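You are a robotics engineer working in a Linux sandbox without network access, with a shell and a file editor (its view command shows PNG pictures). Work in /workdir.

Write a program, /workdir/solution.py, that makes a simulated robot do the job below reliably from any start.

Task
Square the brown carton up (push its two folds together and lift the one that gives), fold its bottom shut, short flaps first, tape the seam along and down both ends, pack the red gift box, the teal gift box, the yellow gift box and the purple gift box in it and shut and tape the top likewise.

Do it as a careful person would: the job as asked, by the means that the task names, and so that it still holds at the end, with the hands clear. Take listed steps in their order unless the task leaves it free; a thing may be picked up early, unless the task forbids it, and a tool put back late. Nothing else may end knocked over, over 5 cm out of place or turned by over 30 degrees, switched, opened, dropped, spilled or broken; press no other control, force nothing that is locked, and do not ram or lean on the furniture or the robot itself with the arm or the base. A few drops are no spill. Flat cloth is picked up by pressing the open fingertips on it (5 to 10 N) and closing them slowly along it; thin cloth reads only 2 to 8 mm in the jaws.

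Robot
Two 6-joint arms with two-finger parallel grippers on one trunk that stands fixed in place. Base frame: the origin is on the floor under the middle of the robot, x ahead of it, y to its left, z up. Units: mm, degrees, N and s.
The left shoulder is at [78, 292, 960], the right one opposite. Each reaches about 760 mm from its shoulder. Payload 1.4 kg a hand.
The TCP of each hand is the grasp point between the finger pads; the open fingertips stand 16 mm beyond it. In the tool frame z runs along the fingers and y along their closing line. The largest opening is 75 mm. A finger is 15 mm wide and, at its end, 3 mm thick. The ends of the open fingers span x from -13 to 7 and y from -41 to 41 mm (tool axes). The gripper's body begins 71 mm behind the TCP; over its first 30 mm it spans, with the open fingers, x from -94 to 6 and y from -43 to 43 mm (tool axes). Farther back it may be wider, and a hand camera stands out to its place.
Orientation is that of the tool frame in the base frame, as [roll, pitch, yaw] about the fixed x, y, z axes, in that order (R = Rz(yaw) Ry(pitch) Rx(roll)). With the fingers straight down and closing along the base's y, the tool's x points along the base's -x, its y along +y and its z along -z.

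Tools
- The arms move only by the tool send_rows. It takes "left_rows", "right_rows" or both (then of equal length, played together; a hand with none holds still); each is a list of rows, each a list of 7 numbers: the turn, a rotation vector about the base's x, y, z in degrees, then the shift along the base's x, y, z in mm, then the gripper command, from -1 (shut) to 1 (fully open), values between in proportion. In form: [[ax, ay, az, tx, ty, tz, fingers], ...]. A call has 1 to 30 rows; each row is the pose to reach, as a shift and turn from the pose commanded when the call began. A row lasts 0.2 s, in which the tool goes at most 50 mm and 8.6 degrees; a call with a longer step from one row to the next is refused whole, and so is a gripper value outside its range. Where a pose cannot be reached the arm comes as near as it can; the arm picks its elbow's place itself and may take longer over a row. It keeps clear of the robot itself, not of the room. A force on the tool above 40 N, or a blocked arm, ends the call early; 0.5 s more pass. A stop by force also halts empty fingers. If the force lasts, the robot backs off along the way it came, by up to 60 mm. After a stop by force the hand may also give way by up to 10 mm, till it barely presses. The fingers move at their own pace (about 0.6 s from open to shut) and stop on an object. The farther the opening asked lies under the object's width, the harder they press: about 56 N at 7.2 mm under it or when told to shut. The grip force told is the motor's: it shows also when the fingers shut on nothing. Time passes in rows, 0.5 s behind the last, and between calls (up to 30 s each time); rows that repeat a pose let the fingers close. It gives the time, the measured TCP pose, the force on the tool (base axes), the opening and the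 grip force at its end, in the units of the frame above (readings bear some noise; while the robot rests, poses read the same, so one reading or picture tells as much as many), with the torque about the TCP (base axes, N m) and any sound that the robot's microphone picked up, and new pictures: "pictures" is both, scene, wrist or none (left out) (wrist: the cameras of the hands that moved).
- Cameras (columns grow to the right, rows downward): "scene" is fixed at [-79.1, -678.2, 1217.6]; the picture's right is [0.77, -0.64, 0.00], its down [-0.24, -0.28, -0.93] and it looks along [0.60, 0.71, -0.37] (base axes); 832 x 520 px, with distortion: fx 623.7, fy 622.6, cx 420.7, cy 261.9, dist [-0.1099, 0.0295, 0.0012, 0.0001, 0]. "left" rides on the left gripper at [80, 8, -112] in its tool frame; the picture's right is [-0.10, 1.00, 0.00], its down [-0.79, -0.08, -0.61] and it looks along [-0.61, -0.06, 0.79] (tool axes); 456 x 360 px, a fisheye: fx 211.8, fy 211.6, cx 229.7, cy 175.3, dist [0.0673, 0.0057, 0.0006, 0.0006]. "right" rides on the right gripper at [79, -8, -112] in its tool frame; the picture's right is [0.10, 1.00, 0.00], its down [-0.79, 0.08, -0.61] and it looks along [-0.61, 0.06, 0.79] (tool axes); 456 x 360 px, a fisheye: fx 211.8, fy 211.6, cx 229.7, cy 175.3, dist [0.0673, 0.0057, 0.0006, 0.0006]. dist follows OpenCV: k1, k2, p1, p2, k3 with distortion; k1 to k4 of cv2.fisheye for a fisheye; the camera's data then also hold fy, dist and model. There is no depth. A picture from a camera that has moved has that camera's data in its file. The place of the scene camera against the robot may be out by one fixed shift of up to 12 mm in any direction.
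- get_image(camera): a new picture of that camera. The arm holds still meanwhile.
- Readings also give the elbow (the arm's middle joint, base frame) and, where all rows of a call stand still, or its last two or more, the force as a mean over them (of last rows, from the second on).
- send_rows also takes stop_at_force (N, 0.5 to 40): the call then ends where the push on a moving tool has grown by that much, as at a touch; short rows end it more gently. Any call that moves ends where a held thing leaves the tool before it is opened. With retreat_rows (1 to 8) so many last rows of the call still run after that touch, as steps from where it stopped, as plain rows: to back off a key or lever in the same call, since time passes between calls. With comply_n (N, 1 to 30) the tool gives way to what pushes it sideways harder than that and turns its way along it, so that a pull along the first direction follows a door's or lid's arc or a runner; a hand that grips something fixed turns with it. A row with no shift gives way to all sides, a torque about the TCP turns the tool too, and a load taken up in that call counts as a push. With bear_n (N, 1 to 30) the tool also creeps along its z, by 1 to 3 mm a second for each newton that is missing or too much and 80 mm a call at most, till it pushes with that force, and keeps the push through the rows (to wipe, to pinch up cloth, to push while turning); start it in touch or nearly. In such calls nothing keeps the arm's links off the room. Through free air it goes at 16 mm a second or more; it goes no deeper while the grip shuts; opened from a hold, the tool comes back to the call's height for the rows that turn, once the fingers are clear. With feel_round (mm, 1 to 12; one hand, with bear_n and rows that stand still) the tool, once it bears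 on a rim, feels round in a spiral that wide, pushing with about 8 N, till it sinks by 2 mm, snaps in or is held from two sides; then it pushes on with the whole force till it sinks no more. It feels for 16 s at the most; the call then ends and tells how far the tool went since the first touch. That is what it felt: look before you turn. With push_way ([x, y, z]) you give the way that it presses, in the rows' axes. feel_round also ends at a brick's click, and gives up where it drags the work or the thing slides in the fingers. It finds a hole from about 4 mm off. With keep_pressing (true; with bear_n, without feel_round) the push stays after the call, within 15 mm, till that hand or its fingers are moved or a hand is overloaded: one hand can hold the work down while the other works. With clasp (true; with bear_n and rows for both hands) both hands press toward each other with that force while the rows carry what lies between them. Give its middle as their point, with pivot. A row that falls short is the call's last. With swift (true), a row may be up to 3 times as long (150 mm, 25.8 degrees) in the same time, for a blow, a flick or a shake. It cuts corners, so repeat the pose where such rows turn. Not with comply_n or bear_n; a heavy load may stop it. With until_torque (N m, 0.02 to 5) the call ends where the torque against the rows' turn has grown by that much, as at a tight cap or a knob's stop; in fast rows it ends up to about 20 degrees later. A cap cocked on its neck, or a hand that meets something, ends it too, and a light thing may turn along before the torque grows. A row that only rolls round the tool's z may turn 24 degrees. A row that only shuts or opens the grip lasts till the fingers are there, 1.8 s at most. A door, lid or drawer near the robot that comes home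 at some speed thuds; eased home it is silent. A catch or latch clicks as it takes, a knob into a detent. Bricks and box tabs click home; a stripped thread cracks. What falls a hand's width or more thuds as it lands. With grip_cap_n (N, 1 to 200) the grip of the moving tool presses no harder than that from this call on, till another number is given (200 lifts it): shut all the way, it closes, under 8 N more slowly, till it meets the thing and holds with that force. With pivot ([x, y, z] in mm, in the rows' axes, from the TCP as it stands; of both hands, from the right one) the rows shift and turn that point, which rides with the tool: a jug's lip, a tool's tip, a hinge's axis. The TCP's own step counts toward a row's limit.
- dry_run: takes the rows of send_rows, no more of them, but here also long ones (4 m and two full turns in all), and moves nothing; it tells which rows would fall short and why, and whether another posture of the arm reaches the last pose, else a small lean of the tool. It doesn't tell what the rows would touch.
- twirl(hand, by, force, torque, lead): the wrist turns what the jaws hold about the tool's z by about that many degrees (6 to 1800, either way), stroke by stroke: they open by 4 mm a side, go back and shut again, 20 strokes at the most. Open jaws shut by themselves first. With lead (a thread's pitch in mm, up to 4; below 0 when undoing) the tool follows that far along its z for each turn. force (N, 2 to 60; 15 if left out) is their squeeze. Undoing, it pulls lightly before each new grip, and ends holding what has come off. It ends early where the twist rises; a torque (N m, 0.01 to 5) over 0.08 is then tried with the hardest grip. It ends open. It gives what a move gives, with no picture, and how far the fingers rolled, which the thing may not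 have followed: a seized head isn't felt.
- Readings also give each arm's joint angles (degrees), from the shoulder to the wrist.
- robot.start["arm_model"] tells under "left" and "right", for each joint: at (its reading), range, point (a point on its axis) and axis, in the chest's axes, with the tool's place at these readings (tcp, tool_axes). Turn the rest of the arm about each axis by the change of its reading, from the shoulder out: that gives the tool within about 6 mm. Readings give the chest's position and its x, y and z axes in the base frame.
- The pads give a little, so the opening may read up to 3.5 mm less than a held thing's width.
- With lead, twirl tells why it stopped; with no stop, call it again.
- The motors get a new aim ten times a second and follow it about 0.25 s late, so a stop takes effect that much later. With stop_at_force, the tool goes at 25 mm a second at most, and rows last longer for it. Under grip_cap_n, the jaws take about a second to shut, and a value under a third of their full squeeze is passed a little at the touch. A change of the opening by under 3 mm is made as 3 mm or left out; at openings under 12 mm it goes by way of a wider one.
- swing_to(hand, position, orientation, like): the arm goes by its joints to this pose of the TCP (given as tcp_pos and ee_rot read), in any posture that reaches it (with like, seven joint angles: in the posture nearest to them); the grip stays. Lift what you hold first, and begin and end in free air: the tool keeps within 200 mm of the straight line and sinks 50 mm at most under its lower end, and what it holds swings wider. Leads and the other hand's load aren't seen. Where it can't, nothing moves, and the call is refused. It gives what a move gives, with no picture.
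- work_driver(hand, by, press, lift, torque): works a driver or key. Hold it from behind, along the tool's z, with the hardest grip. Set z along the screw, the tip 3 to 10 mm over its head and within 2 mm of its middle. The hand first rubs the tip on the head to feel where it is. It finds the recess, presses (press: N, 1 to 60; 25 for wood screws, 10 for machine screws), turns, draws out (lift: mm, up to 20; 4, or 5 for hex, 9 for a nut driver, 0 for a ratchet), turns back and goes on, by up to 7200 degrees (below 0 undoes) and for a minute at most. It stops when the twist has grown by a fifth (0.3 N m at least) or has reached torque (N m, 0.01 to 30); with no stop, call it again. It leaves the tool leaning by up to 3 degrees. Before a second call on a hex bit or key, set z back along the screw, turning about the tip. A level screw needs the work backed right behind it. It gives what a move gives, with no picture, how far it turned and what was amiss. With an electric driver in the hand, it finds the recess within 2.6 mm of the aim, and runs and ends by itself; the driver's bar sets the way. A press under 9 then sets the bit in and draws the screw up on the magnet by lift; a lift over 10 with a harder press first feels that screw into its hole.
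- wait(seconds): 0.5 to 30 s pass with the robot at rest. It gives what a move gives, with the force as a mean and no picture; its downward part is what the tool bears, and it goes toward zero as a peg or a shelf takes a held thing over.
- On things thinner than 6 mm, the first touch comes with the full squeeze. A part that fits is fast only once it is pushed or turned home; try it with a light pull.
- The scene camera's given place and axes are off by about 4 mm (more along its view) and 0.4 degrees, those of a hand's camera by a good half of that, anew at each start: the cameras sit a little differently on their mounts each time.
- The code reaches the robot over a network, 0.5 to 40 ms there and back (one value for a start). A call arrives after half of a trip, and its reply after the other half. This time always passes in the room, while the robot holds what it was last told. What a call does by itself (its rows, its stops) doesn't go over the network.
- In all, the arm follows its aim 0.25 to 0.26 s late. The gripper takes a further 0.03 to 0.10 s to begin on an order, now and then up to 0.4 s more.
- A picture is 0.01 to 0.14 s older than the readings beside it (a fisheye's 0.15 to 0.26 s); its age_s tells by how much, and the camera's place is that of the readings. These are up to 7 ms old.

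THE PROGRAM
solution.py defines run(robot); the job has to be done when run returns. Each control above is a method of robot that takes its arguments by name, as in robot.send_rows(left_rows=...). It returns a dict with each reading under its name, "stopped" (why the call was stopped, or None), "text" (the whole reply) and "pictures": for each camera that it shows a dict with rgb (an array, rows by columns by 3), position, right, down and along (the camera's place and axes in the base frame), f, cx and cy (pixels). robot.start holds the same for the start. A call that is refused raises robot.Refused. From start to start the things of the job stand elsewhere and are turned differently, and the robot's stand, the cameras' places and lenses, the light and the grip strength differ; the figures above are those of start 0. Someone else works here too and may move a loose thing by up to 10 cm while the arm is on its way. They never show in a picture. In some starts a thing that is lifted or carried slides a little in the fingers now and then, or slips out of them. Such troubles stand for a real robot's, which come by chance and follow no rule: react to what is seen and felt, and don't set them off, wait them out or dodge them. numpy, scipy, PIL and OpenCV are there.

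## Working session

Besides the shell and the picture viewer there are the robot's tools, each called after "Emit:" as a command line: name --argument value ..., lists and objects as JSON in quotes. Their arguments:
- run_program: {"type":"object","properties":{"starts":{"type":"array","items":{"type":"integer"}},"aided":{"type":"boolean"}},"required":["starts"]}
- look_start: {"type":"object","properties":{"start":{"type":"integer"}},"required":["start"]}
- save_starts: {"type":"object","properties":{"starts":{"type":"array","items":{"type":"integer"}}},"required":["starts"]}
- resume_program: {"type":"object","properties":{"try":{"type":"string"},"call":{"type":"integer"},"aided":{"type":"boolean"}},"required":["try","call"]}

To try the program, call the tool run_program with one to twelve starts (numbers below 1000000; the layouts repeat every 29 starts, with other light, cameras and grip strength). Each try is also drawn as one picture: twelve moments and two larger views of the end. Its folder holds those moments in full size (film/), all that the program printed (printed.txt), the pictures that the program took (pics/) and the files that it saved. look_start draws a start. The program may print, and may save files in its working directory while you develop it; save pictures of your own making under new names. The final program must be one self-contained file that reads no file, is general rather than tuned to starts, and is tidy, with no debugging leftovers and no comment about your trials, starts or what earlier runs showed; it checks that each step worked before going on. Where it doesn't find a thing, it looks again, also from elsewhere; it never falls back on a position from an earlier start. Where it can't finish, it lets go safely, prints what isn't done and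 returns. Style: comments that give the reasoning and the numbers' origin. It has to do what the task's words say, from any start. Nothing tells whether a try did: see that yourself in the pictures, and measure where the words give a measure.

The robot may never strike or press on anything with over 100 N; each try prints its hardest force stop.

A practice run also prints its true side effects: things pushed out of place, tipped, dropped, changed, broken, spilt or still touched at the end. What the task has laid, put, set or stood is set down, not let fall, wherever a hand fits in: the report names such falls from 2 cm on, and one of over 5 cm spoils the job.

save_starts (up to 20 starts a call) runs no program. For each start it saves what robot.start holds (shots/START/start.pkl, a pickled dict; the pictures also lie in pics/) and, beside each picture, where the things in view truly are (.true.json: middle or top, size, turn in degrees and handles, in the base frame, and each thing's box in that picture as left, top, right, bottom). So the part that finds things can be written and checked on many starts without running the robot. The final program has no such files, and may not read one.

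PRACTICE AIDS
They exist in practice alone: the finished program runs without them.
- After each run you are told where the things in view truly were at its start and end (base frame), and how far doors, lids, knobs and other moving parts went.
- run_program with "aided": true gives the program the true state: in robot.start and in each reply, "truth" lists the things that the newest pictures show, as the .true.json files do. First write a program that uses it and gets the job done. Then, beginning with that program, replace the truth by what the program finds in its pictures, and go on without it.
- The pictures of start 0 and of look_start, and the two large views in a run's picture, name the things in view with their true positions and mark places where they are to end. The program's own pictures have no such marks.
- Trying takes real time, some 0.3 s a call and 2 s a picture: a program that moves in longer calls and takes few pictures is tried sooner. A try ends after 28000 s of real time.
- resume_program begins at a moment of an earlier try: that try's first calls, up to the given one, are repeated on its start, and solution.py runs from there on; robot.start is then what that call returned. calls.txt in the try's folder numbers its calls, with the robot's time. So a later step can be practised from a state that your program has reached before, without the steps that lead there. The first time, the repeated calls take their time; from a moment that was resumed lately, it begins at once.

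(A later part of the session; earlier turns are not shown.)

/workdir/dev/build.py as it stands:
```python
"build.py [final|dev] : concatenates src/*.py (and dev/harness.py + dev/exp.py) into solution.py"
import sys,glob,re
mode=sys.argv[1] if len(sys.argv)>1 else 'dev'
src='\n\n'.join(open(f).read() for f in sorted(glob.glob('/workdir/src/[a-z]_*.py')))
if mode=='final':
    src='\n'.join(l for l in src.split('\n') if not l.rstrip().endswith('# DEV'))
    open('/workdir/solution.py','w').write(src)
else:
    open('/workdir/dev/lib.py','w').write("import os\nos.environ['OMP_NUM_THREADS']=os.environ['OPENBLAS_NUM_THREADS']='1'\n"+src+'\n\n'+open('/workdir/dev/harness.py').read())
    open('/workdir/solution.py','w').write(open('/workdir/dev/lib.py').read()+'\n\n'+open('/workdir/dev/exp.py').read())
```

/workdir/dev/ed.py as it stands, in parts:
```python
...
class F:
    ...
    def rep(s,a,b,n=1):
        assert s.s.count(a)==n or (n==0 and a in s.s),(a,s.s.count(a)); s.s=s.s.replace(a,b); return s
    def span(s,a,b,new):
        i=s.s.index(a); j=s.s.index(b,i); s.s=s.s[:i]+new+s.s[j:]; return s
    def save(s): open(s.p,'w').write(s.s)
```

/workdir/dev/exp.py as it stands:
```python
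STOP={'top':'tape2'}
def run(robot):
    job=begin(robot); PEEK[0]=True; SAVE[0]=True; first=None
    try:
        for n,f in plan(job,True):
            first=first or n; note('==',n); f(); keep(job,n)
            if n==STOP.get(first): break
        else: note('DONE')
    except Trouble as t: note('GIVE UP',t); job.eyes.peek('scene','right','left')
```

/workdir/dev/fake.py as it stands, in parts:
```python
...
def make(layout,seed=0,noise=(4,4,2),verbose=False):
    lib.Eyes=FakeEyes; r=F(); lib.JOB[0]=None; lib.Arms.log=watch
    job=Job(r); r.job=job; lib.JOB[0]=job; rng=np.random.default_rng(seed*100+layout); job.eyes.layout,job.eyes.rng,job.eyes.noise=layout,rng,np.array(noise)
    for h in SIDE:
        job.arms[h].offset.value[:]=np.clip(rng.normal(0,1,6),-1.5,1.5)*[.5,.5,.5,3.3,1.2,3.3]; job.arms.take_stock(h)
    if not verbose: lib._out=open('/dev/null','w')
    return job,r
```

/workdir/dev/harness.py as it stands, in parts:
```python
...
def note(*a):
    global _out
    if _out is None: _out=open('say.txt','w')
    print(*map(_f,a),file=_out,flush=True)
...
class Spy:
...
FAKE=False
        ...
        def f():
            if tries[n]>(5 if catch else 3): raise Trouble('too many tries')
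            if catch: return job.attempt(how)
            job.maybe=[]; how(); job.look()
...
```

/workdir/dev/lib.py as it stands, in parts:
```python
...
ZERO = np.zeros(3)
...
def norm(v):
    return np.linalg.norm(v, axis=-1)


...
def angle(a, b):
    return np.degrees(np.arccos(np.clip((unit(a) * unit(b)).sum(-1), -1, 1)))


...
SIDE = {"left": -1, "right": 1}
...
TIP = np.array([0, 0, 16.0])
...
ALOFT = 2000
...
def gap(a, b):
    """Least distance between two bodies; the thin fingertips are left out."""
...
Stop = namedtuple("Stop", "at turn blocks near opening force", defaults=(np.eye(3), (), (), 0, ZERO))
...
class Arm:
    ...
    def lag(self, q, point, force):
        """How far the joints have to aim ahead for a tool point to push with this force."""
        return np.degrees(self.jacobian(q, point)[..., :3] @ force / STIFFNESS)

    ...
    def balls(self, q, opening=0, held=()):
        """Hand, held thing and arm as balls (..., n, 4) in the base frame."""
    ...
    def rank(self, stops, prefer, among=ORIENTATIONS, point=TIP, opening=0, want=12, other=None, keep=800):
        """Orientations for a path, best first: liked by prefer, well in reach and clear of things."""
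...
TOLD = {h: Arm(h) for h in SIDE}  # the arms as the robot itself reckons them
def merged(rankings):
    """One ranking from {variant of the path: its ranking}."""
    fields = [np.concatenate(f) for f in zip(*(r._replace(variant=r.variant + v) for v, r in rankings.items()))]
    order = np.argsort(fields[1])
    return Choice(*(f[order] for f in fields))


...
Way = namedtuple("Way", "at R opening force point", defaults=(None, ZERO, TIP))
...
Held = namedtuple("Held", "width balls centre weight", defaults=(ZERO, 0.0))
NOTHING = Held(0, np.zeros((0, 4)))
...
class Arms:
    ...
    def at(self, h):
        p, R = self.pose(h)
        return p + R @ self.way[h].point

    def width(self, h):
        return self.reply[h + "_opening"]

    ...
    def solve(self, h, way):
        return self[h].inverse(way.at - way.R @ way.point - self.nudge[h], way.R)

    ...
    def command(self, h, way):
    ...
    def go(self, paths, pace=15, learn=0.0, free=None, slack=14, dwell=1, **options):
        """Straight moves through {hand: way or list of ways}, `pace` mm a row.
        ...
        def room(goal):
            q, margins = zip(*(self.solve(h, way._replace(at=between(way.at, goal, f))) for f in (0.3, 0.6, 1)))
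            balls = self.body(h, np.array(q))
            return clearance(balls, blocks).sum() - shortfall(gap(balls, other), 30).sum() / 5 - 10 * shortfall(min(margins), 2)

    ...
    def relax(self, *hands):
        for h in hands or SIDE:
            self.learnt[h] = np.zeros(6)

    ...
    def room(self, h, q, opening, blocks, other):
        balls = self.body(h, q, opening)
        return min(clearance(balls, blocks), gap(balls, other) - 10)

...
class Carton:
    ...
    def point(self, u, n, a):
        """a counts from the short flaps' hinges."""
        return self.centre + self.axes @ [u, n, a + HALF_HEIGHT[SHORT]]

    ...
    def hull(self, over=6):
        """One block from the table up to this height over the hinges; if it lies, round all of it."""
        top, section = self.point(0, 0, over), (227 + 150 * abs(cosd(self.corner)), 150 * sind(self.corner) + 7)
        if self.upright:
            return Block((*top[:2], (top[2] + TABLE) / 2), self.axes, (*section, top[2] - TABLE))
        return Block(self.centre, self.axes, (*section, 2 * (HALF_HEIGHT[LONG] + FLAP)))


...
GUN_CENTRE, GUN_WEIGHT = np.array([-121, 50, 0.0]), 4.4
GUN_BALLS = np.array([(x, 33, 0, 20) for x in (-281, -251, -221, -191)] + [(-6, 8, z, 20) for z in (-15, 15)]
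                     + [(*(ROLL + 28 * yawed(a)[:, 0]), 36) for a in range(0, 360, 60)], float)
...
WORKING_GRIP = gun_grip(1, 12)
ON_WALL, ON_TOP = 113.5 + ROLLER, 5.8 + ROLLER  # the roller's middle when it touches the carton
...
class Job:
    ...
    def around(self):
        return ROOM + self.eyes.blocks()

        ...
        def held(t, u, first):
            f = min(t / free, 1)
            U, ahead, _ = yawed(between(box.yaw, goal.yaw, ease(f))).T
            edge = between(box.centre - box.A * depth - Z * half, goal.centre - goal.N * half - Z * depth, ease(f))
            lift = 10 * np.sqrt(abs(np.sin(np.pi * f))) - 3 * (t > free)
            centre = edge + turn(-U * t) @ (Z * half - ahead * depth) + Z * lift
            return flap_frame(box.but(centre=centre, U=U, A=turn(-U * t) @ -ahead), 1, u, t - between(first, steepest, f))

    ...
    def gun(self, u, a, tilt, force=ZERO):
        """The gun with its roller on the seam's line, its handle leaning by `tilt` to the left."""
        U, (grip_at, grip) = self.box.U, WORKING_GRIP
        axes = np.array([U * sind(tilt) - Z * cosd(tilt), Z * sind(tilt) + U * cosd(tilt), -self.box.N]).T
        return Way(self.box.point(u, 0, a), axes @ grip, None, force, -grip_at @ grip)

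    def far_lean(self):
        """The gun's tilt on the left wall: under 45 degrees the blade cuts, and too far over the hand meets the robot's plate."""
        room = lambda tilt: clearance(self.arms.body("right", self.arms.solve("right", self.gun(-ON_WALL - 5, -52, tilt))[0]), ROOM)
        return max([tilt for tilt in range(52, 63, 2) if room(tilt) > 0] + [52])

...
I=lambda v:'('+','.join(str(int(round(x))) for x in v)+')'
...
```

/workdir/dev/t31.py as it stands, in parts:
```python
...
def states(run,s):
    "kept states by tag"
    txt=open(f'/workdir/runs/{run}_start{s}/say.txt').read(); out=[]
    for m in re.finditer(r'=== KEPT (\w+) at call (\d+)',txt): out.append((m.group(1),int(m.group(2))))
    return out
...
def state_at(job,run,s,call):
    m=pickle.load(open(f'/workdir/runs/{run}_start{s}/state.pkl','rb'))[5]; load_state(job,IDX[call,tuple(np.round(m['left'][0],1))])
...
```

```bash
cd /workdir/dev; cat > t36.py <<'E'
from t31 import *
def who(a,B):
    a=a[a[:,2]<ALOFT]; n=len(B)//9; best=[]
    for k in range(9):
        b=B[k*n:(k+1)*n]; b=b[b[:,2]<ALOFT]; d=norm(a[:,None,:3]-b[None,:,:3])-a[:,None,3]-b[None,:,3]; i,j=np.unravel_index(d.argmin(),d.shape); best.append((d[i,j],i-len(a),j-len(b),k))
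    return '%.0f@%d,%d#%d'%min(best)
for s,tag0 in ((178,'long2'),(183,'toplong'),(184,'toplong')):
    for (tag,c) in [k for k in states('097',s) if k[0]==tag0]:
        job,r=make(4); state_at(job,'097',s,c); A=job.arms; A.relax(); A.nudge=dict.fromkeys(SIDE,ZERO); b=job.box; U=b.U; gun=job.gun; A.opening['right']=22
        g,G=WORKING_GRIP; H=Held(22,np.c_[(GUN_BALLS[:,:3]-g)@G,GUN_BALLS[:,3]],(GUN_CENTRE-g)@G,GUN_WEIGHT)
        print(s,I(b.centre),b.yaw)
        for lean in (58,62):
            A.held['right']=H
            along=[(5,ON_TOP,12),(-35,ON_TOP,26),(-65,ON_TOP,40),(-90,ON_TOP,lean-4)]; down=[(-ON_WALL-10,0,lean),(-ON_WALL,-48,lean),(-ON_WALL-8,-48,28),(-ON_WALL-25,-45,40),(-ON_WALL-40,-30,45)]
            full=A.along('right',[gun(*w) for w in along+down]); A.held['right']=NOTHING; passing=A.along('right',[gun(*w) for w in along+down]); out=[]
            for u,n,P in ((-78,58,passing),(-90,58,passing),(-78,58,full),(-90,58,full)):
                stops=[Stop(b.point(u,n,a),blocks=job.around(),near=[b.hull()],force=-push*Z) for a,push in ((6,13),(45,0))]
                k=A['left'].rank(stops,lambda G:(angle(G[...,2],-Z)-40)**2/300,other=P,want=30,keep=3000); bb=k.balls[0,0]
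                out.append(f'{gap(bb[bb[:,2]>ALOFT],passing):.0f}/{who(bb,full)} {(b.axes.T@k.R[0]).T[[0,2]].round(1).tolist()}'.replace(' ',''))
            print('  ',lean,*out,sep='  ')
E
python3 t36.py
```

```text
178 (495,-142,867) -52.8234398622831
    58  36/11@-7,-24#8[[-0.5,-0.4,-0.8],[0.8,-0.3,-0.4]]  40/11@-23,-14#6[[-0.6,-0.5,-0.6],[0.8,-0.3,-0.6]]  27/20@-4,-24#8[[-0.6,-0.5,-0.6],[0.8,-0.4,-0.5]]  33/25@-101,-20#3[[-0.6,-0.3,-0.8],[0.8,-0.5,-0.4]]
    62  37/6@-13,-14#5[[-0.5,-0.5,-0.7],[0.8,-0.2,-0.5]]  41/12@-23,-17#5[[-0.6,-0.1,-0.8],[0.8,-0.3,-0.5]]  29/20@-4,-24#8[[-0.6,-0.5,-0.6],[0.8,-0.4,-0.5]]  35/25@-101,-20#3[[-0.6,-0.3,-0.8],[0.8,-0.5,-0.4]]
183 (474,-162,792) -57.144748388626084
    58  42/-1@-13,-14#5[[-0.6,-0.6,-0.6],[0.8,-0.2,-0.6]]  41/4@-35,-17#3[[-0.7,0.1,-0.7],[0.7,-0.3,-0.7]]  37/25@-101,-20#3[[-0.5,-0.1,-0.9],[0.8,-0.6,-0.3]]  39/24@-101,-20#3[[-0.5,-0.1,-0.8],[0.7,-0.6,-0.4]]
    62  42/-5@-13,-14#5[[-0.6,-0.6,-0.6],[0.8,-0.2,-0.6]]  41/4@-35,-14#2[[-0.7,0.1,-0.7],[0.7,-0.3,-0.7]]  37/26@-101,-20#3[[-0.5,-0.1,-0.9],[0.8,-0.6,-0.3]]  39/24@-101,-20#3[[-0.5,-0.1,-0.8],[0.7,-0.6,-0.4]]
184 (481,-166,792) -57.24849296451787
    58  40/-1@-13,-14#5[[-0.6,-0.6,-0.6],[0.8,-0.2,-0.6]]  43/4@-23,-17#7[[-0.7,-0.4,-0.7],[0.7,-0.2,-0.6]]  34/25@-101,-20#3[[-0.5,-0.1,-0.9],[0.8,-0.5,-0.4]]  36/24@-101,-20#3[[-0.6,-0.1,-0.8],[0.7,-0.5,-0.4]]
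    62  40/-6@-13,-14#5[[-0.6,-0.6,-0.6],[0.8,-0.2,-0.6]]  43/4@-23,-17#7[[-0.7,-0.4,-0.7],[0.7,-0.2,-0.6]]  34/25@-101,-20#3[[-0.5,-0.1,-0.9],[0.8,-0.5,-0.4]]  36/24@-101,-20#3[[-0.6,-0.1,-0.8],[0.7,-0.5,-0.4]]
```

```bash
cd /workdir/dev; cat > t36.py <<'E'
from t31 import *
for s,tag0 in ((178,'long2'),(183,'toplong'),(184,'toplong'),(193,'toplong'),(188,'toplong'),(176,'long2')):
    for (tag,c) in [k for k in states('097',s) if k[0]==tag0]:
        job,r=make(4); state_at(job,'097',s,c); A=job.arms; A.relax(); A.nudge=dict.fromkeys(SIDE,ZERO); b=job.box; U=b.U; gun=job.gun; A.opening['right']=22
        g,G=WORKING_GRIP; A.held['right']=Held(22,np.c_[(GUN_BALLS[:,:3]-g)@G,GUN_BALLS[:,3]],(GUN_CENTRE-g)@G,GUN_WEIGHT); lean=job.far_lean(); out=[]
        along=[(5,ON_TOP,12),(-35,ON_TOP,26),(-65,ON_TOP,40),(-90,ON_TOP,lean-4)]; down=[(-ON_WALL-10,0,lean),(-ON_WALL,-48,lean),(-ON_WALL-8,-48,28),(-ON_WALL-25,-45,40),(-ON_WALL-40,-30,45)]
        P=A.along('right',[gun(*w) for w in along+down])
        for us,want,keep,w in (((-78,),22,1200,300),((-78,),22,3000,300),((-88,),22,1200,300),((-88,),22,3000,300),((-88,),28,3000,300),((-88,),28,3000,100)):
            stops=lambda u:[Stop(b.point(u,58,a),blocks=job.around(),near=[b.hull()],force=-push*Z) for a,push in ((6,13),(45,0))]
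            k=merged({u:A['left'].rank(stops(u),lambda G:(angle(G[...,2],-Z)-40)**2/w,other=P,want=want,keep=keep) for u in us}); bb=k.balls[0,0]
            W=Way(b.point(k.variant[0],58,6),k.R[0],0,-15*Z); q=A.solve('left',W)[0]; lag=A['left'].lag(q,TIP,W.force); f=15*norm(A.command('left',W)-A.command('left',W._replace(force=ZERO)))/norm(lag)
            out.append(f'{gap(bb[bb[:,2]>ALOFT],P):.0f}/{gap(bb[bb[:,2]<ALOFT],P):.0f} p{angle(k.R[0][:,2],-Z):.0f} F{f:.1f}')
        print(s,*out,sep=' | ')
E
python3 t36.py
```

```text
178 | 25/19 p58 F13.1 | 29/20 p63 F13.1 | 29/22 p58 F13.6 | 34/24 p66 F13.7 | 35/24 p69 F13.5 | 34/24 p66 F13.7
183 | 29/24 p52 F13.8 | 35/32 p67 F13.8 | 25/25 p50 F14.7 | 38/36 p67 F14.4 | 38/36 p67 F14.4 | 38/36 p67 F14.4
184 | 21/24 p56 F13.3 | 34/30 p69 F12.9 | 27/26 p56 F13.7 | 35/32 p64 F13.5 | 35/32 p64 F13.5 | 35/32 p64 F13.5
193 | 35/25 p52 F13.9 | 38/33 p67 F13.9 | 31/26 p50 F14.9 | 35/31 p59 F14.7 | 41/36 p67 F14.5 | 41/36 p67 F14.5
188 | 26/27 p56 F13.6 | 32/32 p67 F13.6 | 33/25 p52 F14.0 | 36/33 p67 F14.2 | 36/33 p67 F14.2 | 36/33 p67 F14.2
176 | 40/26 p52 F14.8 | 52/34 p69 F14.3 | 46/29 p52 F15.2 | 51/33 p64 F15.3 | 55/36 p71 F15.4 | 51/33 p64 F15.3
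```

```bash
cd /workdir/dev; cat > e3.py <<'E'
from ed import F
F('f').span('''        stops = lambda u: [Stop(self.box.point(u, 58, a)''','''        arms.relax("left")
        arms.go({"left": [pressing._replace(at=arms.at("left")''','''        stops = [Stop(self.box.point(-88, 58, a), blocks=self.around(), near=[self.box.hull()], force=-push * Z) for a, push in ((6, 13), (45, 0))]
        best = arms["left"].rank(stops, lambda G: (angle(G[..., 2], -Z) - 40) ** 2 / 200, other=passing, want=22, keep=3000)
        note('press', best.cost[0], best.room[0], (self.box.axes.T @ best.R[0]).T[[0, 2]].round(2).tolist())  # DEV
        press = lambda a, force=ZERO: Way(self.box.point(-88, 58, a), best.R[0], 0, force)
''').save()
F('b').rep('''            rows = {}
''','''            rows = {}
            guard(self, tracks, first)  # DEV
''').save()
E
cat ed.py; python3 e3.py; sed -n '/lean = self.far_lean()$/,/return arms.listen/p' ../src/f_steps.py | head -24; cat >> harness.py <<'E'


def guard(s,tracks,first):
    if FAKE: return
    n=len(next(iter(tracks.values()))[first:first+30]); B=[TOLD[h].balls(tracks[h][first:first+30,:6] if h in tracks else np.tile(s.sent[h],(n,1)),s.width(h)) for h in SIDE]
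    g=gap(*B).min(); f=sys._getframe(2)
    while f.f_code.co_name in('go','settle','travel','approach'): f=f.f_back
    if g<30: note('guard',f.f_code.co_name,round(g))
E
```

```text
"tiny editing helper: F('f').rep(a,b).save()"
import glob
class F:
    def __init__(s,k): s.p=glob.glob(f'/workdir/src/{k}_*.py')[0] if len(k)==1 else '/workdir/'+k; s.s=open(s.p).read()
    def rep(s,a,b,n=1):
        assert s.s.count(a)==n or (n==0 and a in s.s),(a,s.s.count(a)); s.s=s.s.replace(a,b); return s
    def span(s,a,b,new):
        i=s.s.index(a); j=s.s.index(b,i); s.s=s.s[:i]+new+s.s[j:]; return s
    def save(s): open(s.p,'w').write(s.s)
        lean = self.far_lean()
        along = [(5, ON_TOP, 12), (-35, ON_TOP, 26), (-65, ON_TOP, 40), (-90, ON_TOP, lean - 4)]
        down = [(-ON_WALL - 10, 0, lean), (-ON_WALL, -48, lean), (-ON_WALL - 8, -48, 28), (-ON_WALL - 25, -45, 40), (-ON_WALL - 40, -30, 45)]
        passing = arms.along("right", [gun(*w) for w in along + down])
        stops = [Stop(self.box.point(-88, 58, a), blocks=self.around(), near=[self.box.hull()], force=-push * Z) for a, push in ((6, 13), (45, 0))]
        best = arms["left"].rank(stops, lambda G: (angle(G[..., 2], -Z) - 40) ** 2 / 200, other=passing, want=22, keep=3000)
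        note('press', best.cost[0], best.room[0], (self.box.axes.T @ best.R[0]).T[[0, 2]].round(2).tolist())  # DEV
        press = lambda a, force=ZERO: Way(self.box.point(-88, 58, a), best.R[0], 0, force)
        arms.relax("left")
        arms.go({"left": [pressing._replace(at=arms.at("left"), force=ZERO), hold(60, 50)]})
        self.travel(left=press(50))
        arms.go({"left": press(20)}, learn=0.8)
        arms.go({"left": [press(6, -2 * Z), press(6, -15 * Z)]}, pace=9)
        self.eyes.peek()  # DEV
        for w in along:
            arms.go({"right": gun(*w, -U - 7 * Z)}, pace=8, learn=0.6, free={"right": Z}, slack=22)
        return arms.listen()
```

```bash
cd /workdir/dev; rm -rf snap/*; python3 build.py; timeout 560 python3 all.py 4,1,15,21,25,28,23,26
```

```text
4 [990s cpu55] 
1 [928s cpu53] long:ol1-7 tape2:gap7
15 [961s cpu54] long:ol1-5 tape2:gap8
21 [974s cpu52] open2:mr-2
25 [946s cpu51] long:ol1-4 top:ol1-5
28 [917s cpu51] long:ol1-3
23 [961s cpu59] long:ol1-2 long2:ol1-5
26 [946s cpu57] 
```

Emit:
run_program --starts '[206,207,214,215,218,224,225,226,227,228,229,231]' --aided true

```text
start 206: the program ran to its end; ended at 1650 s after 890 calls; force stops 0; side effects: none; picture: runs/099_start206/film.png
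truly, at the start (base frame, mm): red gift box middle [584.0, 84.0, 786.0], turned 92.0 degrees; brown carton inside top [432.0, -124.0, 818.0], turned -106.0 degrees; teal gift box middle [586.0, 184.0, 786.0], turned 84.0 degrees; yellow gift box middle [484.0, 86.0, 786.0], turned 86.0 degrees; purple gift box middle [486.0, 186.0, 786.0], turned 94.0 degrees; brown carton left bottom flap middle [403.0, -78.0, 748.0], turned to 0.0 degrees (shut 90.0, open 0.0); brown carton front bottom flap middle [389.0, -111.0, 742.0], turned to 0.0 degrees (shut 90.0, open 0.0); brown carton back bottom flap middle [347.0, -255.0, 751.0], turned to 0.0 degrees (shut 90.0, open 0.0); brown carton left wall middle [484.0, -103.0, 748.0], turned to 2.0 degrees (shut 90.0, open 0.0); brown carton right bottom flap middle [340.0, -290.0, 744.0], turned to -0.0 degrees (shut 90.0, open 0.0); brown carton back wall middle [432.0, -280.0, 751.0], turned to 178.0 degrees (shut 90.0, open 0.0); brown carton right wall middle [422.0, -314.0, 744.0], turned to 2.0 degrees (shut 90.0, open 0.0); brown carton left top flap middle [566.0, -127.0, 748.0], turned to 0.0 degrees (shut 90.0, open 0.0); brown carton front top flap middle [560.0, -161.0, 742.0], turned to 0.0 degrees (shut 90.0, open 0.0); brown carton back top flap middle [517.0, -305.0, 751.0], turned to 0.0 degrees (shut 90.0, open 0.0); gift board middle [535.0, 135.0, 744.0], turned 88.0 degrees
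truly, at the end (base frame, mm): brown carton left top flap middle [438.0, -95.0, 839.0], turned to 90.0 degrees (shut 90.0, open 0.0); brown carton back top flap middle [449.0, -180.0, 843.0], turned to 90.2 degrees (shut 90.0, open 0.0); brown carton left wall middle [415.0, -65.0, 792.0], turned to 88.5 degrees (shut 90.0, open 0.0); brown carton back wall middle [418.0, -202.0, 792.0], turned to 91.5 degrees (shut 90.0, open 0.0); brown carton front top flap middle [510.0, -132.0, 843.0], turned to 90.3 degrees (shut 90.0, open 0.0); brown carton right top flap middle [521.0, -216.0, 839.0], turned to 90.0 degrees (shut 90.0, open 0.0); brown carton back bottom flap middle [449.0, -180.0, 742.0], turned to 90.0 degrees (shut 90.0, open 0.0); brown carton right wall middle [544.0, -247.0, 792.0], turned to 88.5 degrees (shut 90.0, open 0.0); gift board middle [535.0, 135.0, 744.0], turned 89.0 degrees
truly, parts that move: brown carton left bottom flap turns from 90 (shut) to 0 (open) degrees: 0 at the start, 0 to 153.4 on the way, 89.7 at the end; brown carton front bottom flap turns from 90 (shut) to 0 (open) degrees: 0 at the start, -1 to 90.4 on the way, 90 at the end; brown carton back bottom flap turns from 90 (shut) to 0 (open) degrees: 0 at the start, -11.5 to 90.4 on the way, 90 at the end; brown carton left wall turns from 90 (shut) to 0 (open) degrees: 2 at the start, 2 to 135 on the way, 88.5 at the end; brown carton right bottom flap turns from 90 (shut) to 0 (open) degrees: -0 at the start, -1.1 to 150.7 on the way, 89.7 at the end; brown carton back wall turns from 90 (shut) to 0 (open) degrees: 178 at the start, 45 to 178 on the way, 91.5 at the end; brown carton right wall turns from 90 (shut) to 0 (open) degrees: 2 at the start, 2 to 135 on the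 way, 88.5 at the end; brown carton left top flap turns from 90 (shut) to 0 (open) degrees: 0 at the start, 0 to 102 on the way, 90 at the end
Trouble: something is in the right hand's way
Trouble: something is in the right hand's way
Trouble: not where it was: red

start 207: the program ran to its end; ended at 746 s after 410 calls; force stops 0; side effects: none; picture: runs/099_start207/film.png
truly, at the start (base frame, mm): red gift box middle [628.0, 74.0, 786.0], turned 102.0 degrees; brown carton inside top [488.0, -131.0, 818.0], turned -92.0 degrees; teal gift box middle [612.0, 173.0, 786.0], turned 95.0 degrees; yellow gift box middle [529.0, 58.0, 786.0], turned 97.0 degrees; purple gift box middle [513.0, 156.0, 786.0], turned 104.0 degrees; brown carton left bottom flap middle [450.0, -94.0, 748.0], turned to 0.0 degrees (shut 90.0, open 0.0); brown carton front bottom flap middle [444.0, -129.0, 742.0], turned to 0.0 degrees (shut 90.0, open 0.0); brown carton back bottom flap middle [438.0, -279.0, 751.0], turned to 0.0 degrees (shut 90.0, open 0.0); brown carton left wall middle [534.0, -98.0, 748.0], turned to 2.0 degrees (shut 90.0, open 0.0); brown carton right bottom flap middle [440.0, -314.0, 744.0], turned to -0.0 degrees (shut 90.0, open 0.0); gift board middle [570.0, 115.0, 744.0], turned 99.0 degrees; brown carton back wall middle [527.0, -283.0, 751.0], turned to 178.0 degrees (shut 90.0, open 0.0); brown carton right wall middle [525.0, -318.0, 744.0], turned to 2.0 degrees (shut 90.0, open 0.0); brown carton left top flap middle [619.0, -101.0, 748.0], turned to 0.0 degrees (shut 90.0, open 0.0); brown carton front top flap middle [622.0, -137.0, 742.0], turned to 0.0 degrees (shut 90.0, open 0.0); brown carton back top flap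 middle [615.0, -286.0, 751.0], turned to 0.0 degrees (shut 90.0, open 0.0)
truly, at the end (base frame, mm): brown carton middle [515.0, -197.0, 866.0], turned -25.0 degrees; red gift box middle [628.0, 74.0, 786.0], turned 102.0 degrees; brown carton inside top [547.0, -127.0, 911.0], turned -25.0 degrees; teal gift box middle [612.0, 173.0, 786.0], turned 95.0 degrees; yellow gift box middle [529.0, 58.0, 786.0], turned 97.0 degrees; purple gift box middle [513.0, 156.0, 786.0], turned 104.0 degrees; brown carton left wall middle [446.0, -81.0, 866.0], turned to 89.1 degrees (shut 90.0, open 0.0); brown carton left bottom flap middle [480.0, -98.0, 912.0], turned to 92.2 degrees (shut 90.0, open 0.0); brown carton front bottom flap middle [530.0, -162.0, 917.0], turned to 90.4 degrees (shut 90.0, open 0.0); brown carton left top flap middle [446.0, -81.0, 782.0], turned to 0.0 degrees (shut 90.0, open 0.0); brown carton back bottom flap middle [565.0, -93.0, 917.0], turned to 90.4 degrees (shut 90.0, open 0.0); brown carton front top flap middle [515.0, -197.0, 778.0], turned to 0.8 degrees (shut 90.0, open 0.0); brown carton back wall middle [580.0, -58.0, 866.0], turned to 90.9 degrees (shut 90.0, open 0.0); brown carton right wall middle [649.0, -174.0, 866.0], turned to 89.1 degrees (shut 90.0, open 0.0); gift board middle [570.0, 115.0, 744.0], turned 99.0 degrees
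truly, parts that move: brown carton left bottom flap turns from 90 (shut) to 0 (open) degrees: 0 at the start, 0 to 152.9 on the way, 92.2 at the end; brown carton front bottom flap turns from 90 (shut) to 0 (open) degrees: 0 at the start, -1.1 to 90.4 on the way, 90.4 at the end; brown carton back bottom flap turns from 90 (shut) to 0 (open) degrees: 0 at the start, -10.4 to 90.4 on the way, 90.4 at the end; brown carton left wall turns from 90 (shut) to 0 (open) degrees: 2 at the start, 2 to 135 on the way, 89.1 at the end; brown carton right bottom flap turns from 90 (shut) to 0 (open) degrees: -0 at the start, -3.3 to 150.3 on the way, 91.2 at the end; brown carton back wall turns from 90 (shut) to 0 (open) degrees: 178 at the start, 45 to 178 on the way, 90.9 at the end; brown carton right wall turns from 90 (shut) to 0 (open) degrees: 2 at the start, 2 to 135 on the way, 89.1 at the end; brown carton left top flap turns from 90 (shut) to 0 (open) degrees: 0 at the start, 0 to 0 on the way, 0 at the end
Trouble: the two hands find no room to work together
Trouble: the two hands find no room to work together
Trouble: the two hands find no room to work together
Trouble: something is in the right hand's way
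Trouble: something is in the right hand's way
Trouble: something is in the right hand's way
Trouble: something is in the right hand's way
Trouble: something is in the right hand's way

start 214: the program ran to its end; ended at 1253 s after 692 calls; force stops 0; side effects: none; picture: runs/099_start214/film.png
truly, at the start (base frame, mm): red gift box middle [494.0, 54.0, 786.0], turned 10.0 degrees; brown carton inside top [486.0, -131.0, 818.0], turned -100.0 degrees; teal gift box middle [593.0, 66.0, 786.0], turned 3.0 degrees; yellow gift box middle [482.0, 153.0, 786.0], turned 5.0 degrees; purple gift box middle [581.0, 165.0, 786.0], turned 12.0 degrees; brown carton front bottom flap middle [442.0, -123.0, 742.0], turned to 0.0 degrees (shut 90.0, open 0.0); brown carton left bottom flap middle [452.0, -89.0, 748.0], turned to 0.0 degrees (shut 90.0, open 0.0); brown carton back bottom flap middle [417.0, -271.0, 751.0], turned to 0.0 degrees (shut 90.0, open 0.0); brown carton right bottom flap middle [415.0, -306.0, 744.0], turned to -0.0 degrees (shut 90.0, open 0.0); brown carton left wall middle [535.0, -103.0, 748.0], turned to 2.0 degrees (shut 90.0, open 0.0); gift board middle [537.0, 110.0, 744.0], turned 7.0 degrees; brown carton back wall middle [504.0, -286.0, 751.0], turned to 178.0 degrees (shut 90.0, open 0.0); brown carton right wall middle [499.0, -321.0, 744.0], turned to 2.0 degrees (shut 90.0, open 0.0); brown carton left top flap middle [619.0, -118.0, 748.0], turned to 0.0 degrees (shut 90.0, open 0.0); brown carton front top flap middle [617.0, -153.0, 742.0], turned to 0.0 degrees (shut 90.0, open 0.0); brown carton back top flap middle [592.0, -301.0, 751.0], turned to 0.0 degrees (shut 90.0, open 0.0)
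truly, at the end (base frame, mm): brown carton middle [550.0, -138.0, 792.0], turned -54.0 degrees; brown carton left top flap middle [447.0, -124.0, 839.0], turned to 90.0 degrees (shut 90.0, open 0.0); brown carton left wall middle [424.0, -94.0, 792.0], turned to 88.5 degrees (shut 90.0, open 0.0); brown carton back top flap middle [459.0, -209.0, 843.0], turned to 90.2 degrees (shut 90.0, open 0.0); brown carton back wall middle [428.0, -231.0, 792.0], turned to 91.5 degrees (shut 90.0, open 0.0); brown carton front top flap middle [519.0, -161.0, 843.0], turned to 90.3 degrees (shut 90.0, open 0.0); brown carton back bottom flap middle [459.0, -209.0, 742.0], turned to 90.0 degrees (shut 90.0, open 0.0); brown carton right top flap middle [531.0, -245.0, 839.0], turned to 90.6 degrees (shut 90.0, open 0.0); gift board middle [537.0, 110.0, 744.0], turned 7.0 degrees; brown carton right wall middle [554.0, -276.0, 792.0], turned to 88.5 degrees (shut 90.0, open 0.0)
truly, parts that move: brown carton front bottom flap turns from 90 (shut) to 0 (open) degrees: 0 at the start, -1.1 to 90.4 on the way, 90.3 at the end; brown carton left bottom flap turns from 90 (shut) to 0 (open) degrees: 0 at the start, 0 to 152.2 on the way, 89.7 at the end; brown carton back bottom flap turns from 90 (shut) to 0 (open) degrees: 0 at the start, -10.5 to 90.4 on the way, 90 at the end; brown carton right bottom flap turns from 90 (shut) to 0 (open) degrees: -0 at the start, -3 to 150.7 on the way, 89.7 at the end; brown carton left wall turns from 90 (shut) to 0 (open) degrees: 2 at the start, 2 to 135 on the way, 88.5 at the end; brown carton back wall turns from 90 (shut) to 0 (open) degrees: 178 at the start, 45 to 178 on the way, 91.5 at the end; brown carton right wall turns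 from 90 (shut) to 0 (open) degrees: 2 at the start, 2 to 135 on the way, 88.5 at the end; brown carton left top flap turns from 90 (shut) to 0 (open) degrees: 0 at the start, 0 to 101.9 on the way, 90 at the end

start 215: the program ran to its end; ended at 1194 s after 650 calls; force stops 0; side effects: none; picture: runs/099_start215/film.png
truly, at the start (base frame, mm): brown carton middle [403.0, -191.0, 742.0], turned -79.0 degrees; red gift box middle [380.0, 2.0, 786.0], turned 3.0 degrees; brown carton inside top [359.0, -200.0, 818.0], turned -79.0 degrees; teal gift box middle [480.0, 2.0, 786.0], turned -4.0 degrees; yellow gift box middle [380.0, 102.0, 786.0], turned -2.0 degrees; purple gift box middle [480.0, 102.0, 786.0], turned 5.0 degrees; brown carton left bottom flap middle [313.0, -173.0, 748.0], turned to 0.0 degrees (shut 90.0, open 0.0); brown carton front bottom flap middle [316.0, -208.0, 742.0], turned to 0.0 degrees (shut 90.0, open 0.0); brown carton left wall middle [396.0, -157.0, 748.0], turned to 2.0 degrees (shut 90.0, open 0.0); gift board middle [430.0, 52.0, 744.0], turned 0.0 degrees; brown carton back bottom flap middle [345.0, -355.0, 751.0], turned to 0.0 degrees (shut 90.0, open 0.0); brown carton left top flap middle [480.0, -140.0, 748.0], turned to 0.0 degrees (shut 90.0, open 0.0); brown carton back wall middle [432.0, -338.0, 751.0], turned to 178.0 degrees (shut 90.0, open 0.0); brown carton front top flap middle [490.0, -174.0, 742.0], turned to 0.0 degrees (shut 90.0, open 0.0); brown carton right bottom flap middle [356.0, -389.0, 744.0], turned to -0.0 degrees (shut 90.0, open 0.0); brown carton right wall middle [439.0, -373.0, 744.0], turned to 2.0 degrees (shut 90.0, open 0.0)
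truly, at the end (base frame, mm): brown carton middle [546.0, -181.0, 792.0], turned -54.0 degrees; brown carton left top flap middle [443.0, -169.0, 839.0], turned to 90.0 degrees (shut 90.0, open 0.0); brown carton left wall middle [420.0, -139.0, 792.0], turned to 87.6 degrees (shut 90.0, open 0.0); brown carton back top flap middle [456.0, -254.0, 843.0], turned to 90.2 degrees (shut 90.0, open 0.0); brown carton back wall middle [425.0, -277.0, 792.0], turned to 92.4 degrees (shut 90.0, open 0.0); brown carton front top flap middle [515.0, -204.0, 843.0], turned to 90.3 degrees (shut 90.0, open 0.0); gift board middle [430.0, 52.0, 744.0], turned 0.0 degrees; brown carton back bottom flap middle [456.0, -254.0, 742.0], turned to 90.0 degrees (shut 90.0, open 0.0); brown carton right top flap middle [528.0, -289.0, 839.0], turned to 90.8 degrees (shut 90.0, open 0.0); brown carton right wall middle [552.0, -319.0, 792.0], turned to 87.6 degrees (shut 90.0, open 0.0)
truly, parts that move: brown carton left bottom flap turns from 90 (shut) to 0 (open) degrees: 0 at the start, -0.7 to 152.3 on the way, 89.7 at the end; brown carton front bottom flap turns from 90 (shut) to 0 (open) degrees: 0 at the start, -1.6 to 90.3 on the way, 90 at the end; brown carton left wall turns from 90 (shut) to 0 (open) degrees: 2 at the start, 2 to 135 on the way, 87.6 at the end; brown carton back bottom flap turns from 90 (shut) to 0 (open) degrees: 0 at the start, -14.6 to 90.3 on the way, 90 at the end; brown carton left top flap turns from 90 (shut) to 0 (open) degrees: 0 at the start, -0.5 to 102.3 on the way, 90 at the end; brown carton back wall turns from 90 (shut) to 0 (open) degrees: 178 at the start, 45 to 178 on the way, 92.4 at the end; brown carton front top flap turns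 from 90 (shut) to 0 (open) degrees: 0 at the start, -11.8 to 90.3 on the way, 90.3 at the end; brown carton right bottom flap turns from 90 (shut) to 0 (open) degrees: -0 at the start, -4.5 to 148.9 on the way, 89.7 at the end

start 218: the program ran to its end; ended at 1205 s after 660 calls; force stops 0; side effects: none; picture: runs/099_start218/film.png
truly, at the start (base frame, mm): red gift box middle [477.0, 124.0, 786.0], turned -87.0 degrees; brown carton inside top [449.0, -191.0, 818.0], turned -90.0 degrees; teal gift box middle [478.0, 24.0, 786.0], turned -94.0 degrees; yellow gift box middle [577.0, 125.0, 786.0], turned -92.0 degrees; purple gift box middle [578.0, 25.0, 786.0], turned -85.0 degrees; brown carton left bottom flap middle [409.0, -156.0, 748.0], turned to 0.0 degrees (shut 90.0, open 0.0); brown carton front bottom flap middle [405.0, -191.0, 742.0], turned to 0.0 degrees (shut 90.0, open 0.0); brown carton left wall middle [494.0, -156.0, 748.0], turned to 2.0 degrees (shut 90.0, open 0.0); brown carton back bottom flap middle [406.0, -341.0, 751.0], turned to 0.0 degrees (shut 90.0, open 0.0); gift board middle [527.0, 75.0, 744.0], turned -90.0 degrees; brown carton back wall middle [494.0, -341.0, 751.0], turned to 178.0 degrees (shut 90.0, open 0.0); brown carton left top flap middle [579.0, -155.0, 748.0], turned to 0.0 degrees (shut 90.0, open 0.0); brown carton front top flap middle [583.0, -191.0, 742.0], turned to 0.0 degrees (shut 90.0, open 0.0); brown carton back top flap middle [583.0, -340.0, 751.0], turned to 0.0 degrees (shut 90.0, open 0.0)
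truly, at the end (base frame, mm): brown carton middle [545.0, -161.0, 792.0], turned -54.0 degrees; brown carton left top flap middle [442.0, -148.0, 839.0], turned to 90.0 degrees (shut 90.0, open 0.0); brown carton left wall middle [418.0, -117.0, 792.0], turned to 88.1 degrees (shut 90.0, open 0.0); brown carton back top flap middle [454.0, -232.0, 843.0], turned to 90.2 degrees (shut 90.0, open 0.0); brown carton back wall middle [423.0, -255.0, 792.0], turned to 91.9 degrees (shut 90.0, open 0.0); brown carton front top flap middle [514.0, -184.0, 843.0], turned to 90.3 degrees (shut 90.0, open 0.0); brown carton right top flap middle [526.0, -269.0, 839.0], turned to 90.0 degrees (shut 90.0, open 0.0); brown carton right wall middle [549.0, -299.0, 792.0], turned to 88.1 degrees (shut 90.0, open 0.0); gift board middle [527.0, 75.0, 744.0], turned -90.0 degrees
truly, parts that move: brown carton left bottom flap turns from 90 (shut) to 0 (open) degrees: 0 at the start, 0 to 151.4 on the way, 89.7 at the end; brown carton front bottom flap turns from 90 (shut) to 0 (open) degrees: 0 at the start, -0.6 to 90.4 on the way, 90 at the end; brown carton left wall turns from 90 (shut) to 0 (open) degrees: 2 at the start, 2 to 135 on the way, 88.1 at the end; brown carton back bottom flap turns from 90 (shut) to 0 (open) degrees: 0 at the start, -11 to 90.3 on the way, 90 at the end; brown carton back wall turns from 90 (shut) to 0 (open) degrees: 178 at the start, 45 to 178 on the way, 91.9 at the end; brown carton left top flap turns from 90 (shut) to 0 (open) degrees: 0 at the start, 0 to 102.3 on the way, 90 at the end; brown carton front top flap turns from 90 (shut) to 0 (open) degrees: 0 at the start, -17.1 to 90.3 on the way, 90.3 at the end; brown carton back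 top flap turns from 90 (shut) to 0 (open) degrees: 0 at the start, 0 to 90.3 on the way, 90.2 at the end

start 224: the program ran to its end; ended at 1891 s after 988 calls; force stops 0; side effects: none; picture: runs/099_start224/film.png
truly, at the start (base frame, mm): brown carton middle [460.0, -105.0, 742.0], turned -11.0 degrees; red gift box middle [493.0, 99.0, 786.0], turned 73.0 degrees; brown carton inside top [451.0, -148.0, 818.0], turned -11.0 degrees; teal gift box middle [527.0, 193.0, 786.0], turned 66.0 degrees; yellow gift box middle [399.0, 133.0, 786.0], turned 68.0 degrees; purple gift box middle [433.0, 227.0, 786.0], turned 75.0 degrees; brown carton left wall middle [425.0, -98.0, 748.0], turned to 2.0 degrees (shut 90.0, open 0.0); brown carton left bottom flap middle [409.0, -181.0, 748.0], turned to 0.0 degrees (shut 90.0, open 0.0); gift board middle [463.0, 163.0, 744.0], turned 70.0 degrees; brown carton left top flap middle [442.0, -14.0, 748.0], turned to 0.0 degrees (shut 90.0, open 0.0); brown carton front bottom flap middle [443.0, -192.0, 742.0], turned to 0.0 degrees (shut 90.0, open 0.0); brown carton front top flap middle [477.0, -17.0, 742.0], turned to 0.0 degrees (shut 90.0, open 0.0); brown carton back wall middle [607.0, -133.0, 751.0], turned to 178.0 degrees (shut 90.0, open 0.0); brown carton back bottom flap middle [590.0, -221.0, 751.0], turned to 0.0 degrees (shut 90.0, open 0.0); brown carton back top flap middle [624.0, -46.0, 751.0], turned to 0.0 degrees (shut 90.0, open 0.0)
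truly, at the end (base frame, mm): brown carton middle [546.0, -111.0, 792.0], turned -55.0 degrees; brown carton left top flap middle [441.0, -96.0, 839.0], turned to 89.9 degrees (shut 90.0, open 0.0); brown carton back top flap middle [453.0, -180.0, 843.0], turned to 90.2 degrees (shut 90.0, open 0.0); brown carton left wall middle [419.0, -65.0, 792.0], turned to 89.0 degrees (shut 90.0, open 0.0); brown carton back wall middle [422.0, -202.0, 792.0], turned to 91.0 degrees (shut 90.0, open 0.0); brown carton front top flap middle [514.0, -133.0, 843.0], turned to 90.3 degrees (shut 90.0, open 0.0); brown carton back bottom flap middle [453.0, -180.0, 742.0], turned to 90.0 degrees (shut 90.0, open 0.0); brown carton right top flap middle [526.0, -217.0, 838.0], turned to 92.2 degrees (shut 90.0, open 0.0); gift board middle [463.0, 163.0, 744.0], turned 70.0 degrees; brown carton right wall middle [549.0, -248.0, 792.0], turned to 89.0 degrees (shut 90.0, open 0.0)
truly, parts that move: brown carton left wall turns from 90 (shut) to 0 (open) degrees: 2 at the start, 2 to 135 on the way, 89 at the end; brown carton left bottom flap turns from 90 (shut) to 0 (open) degrees: 0 at the start, 0 to 154.5 on the way, 89.7 at the end; brown carton left top flap turns from 90 (shut) to 0 (open) degrees: 0 at the start, -0.2 to 102.2 on the way, 89.9 at the end; brown carton front bottom flap turns from 90 (shut) to 0 (open) degrees: 0 at the start, -0.3 to 90.4 on the way, 90.3 at the end; brown carton front top flap turns from 90 (shut) to 0 (open) degrees: 0 at the start, -12.4 to 90.3 on the way, 90.3 at the end; brown carton back wall turns from 90 (shut) to 0 (open) degrees: 178 at the start, 45 to 178 on the way, 91 at the end; brown carton back bottom flap turns from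 90 (shut) to 0 (open) degrees: 0 at the start, -21.6 to 90.4 on the way, 90 at the end; brown carton back top flap turns from 90 (shut) to 0 (open) degrees: 0 at the start, -0.3 to 90.4 on the way, 90.2 at the end
Trouble: something is in the right hand's way
Trouble: something is in the right hand's way
Trouble: something is in the right hand's way
Trouble: not where it was: teal

start 225: the program ran to its end; ended at 1385 s after 762 calls; force stops 0; side effects: none; picture: runs/099_start225/film.png
truly, at the start (base frame, mm): red gift box middle [545.0, 194.0, 786.0], turned 166.0 degrees; brown carton inside top [466.0, -113.0, 818.0], turned -106.0 degrees; teal gift box middle [449.0, 224.0, 786.0], turned 159.0 degrees; yellow gift box middle [515.0, 99.0, 786.0], turned 161.0 degrees; purple gift box middle [419.0, 129.0, 786.0], turned 168.0 degrees; brown carton front bottom flap middle [423.0, -101.0, 742.0], turned to 0.0 degrees (shut 90.0, open 0.0); brown carton left bottom flap middle [437.0, -68.0, 748.0], turned to 0.0 degrees (shut 90.0, open 0.0); gift board middle [482.0, 162.0, 744.0], turned 163.0 degrees; brown carton back bottom flap middle [383.0, -245.0, 751.0], turned to 0.0 degrees (shut 90.0, open 0.0); brown carton left wall middle [518.0, -91.0, 748.0], turned to 2.0 degrees (shut 90.0, open 0.0); brown carton back wall middle [468.0, -269.0, 751.0], turned to 178.0 degrees (shut 90.0, open 0.0); brown carton left top flap middle [600.0, -114.0, 748.0], turned to 0.0 degrees (shut 90.0, open 0.0); brown carton front top flap middle [594.0, -149.0, 742.0], turned to 0.0 degrees (shut 90.0, open 0.0); brown carton back top flap middle [554.0, -293.0, 751.0], turned to 0.0 degrees (shut 90.0, open 0.0)
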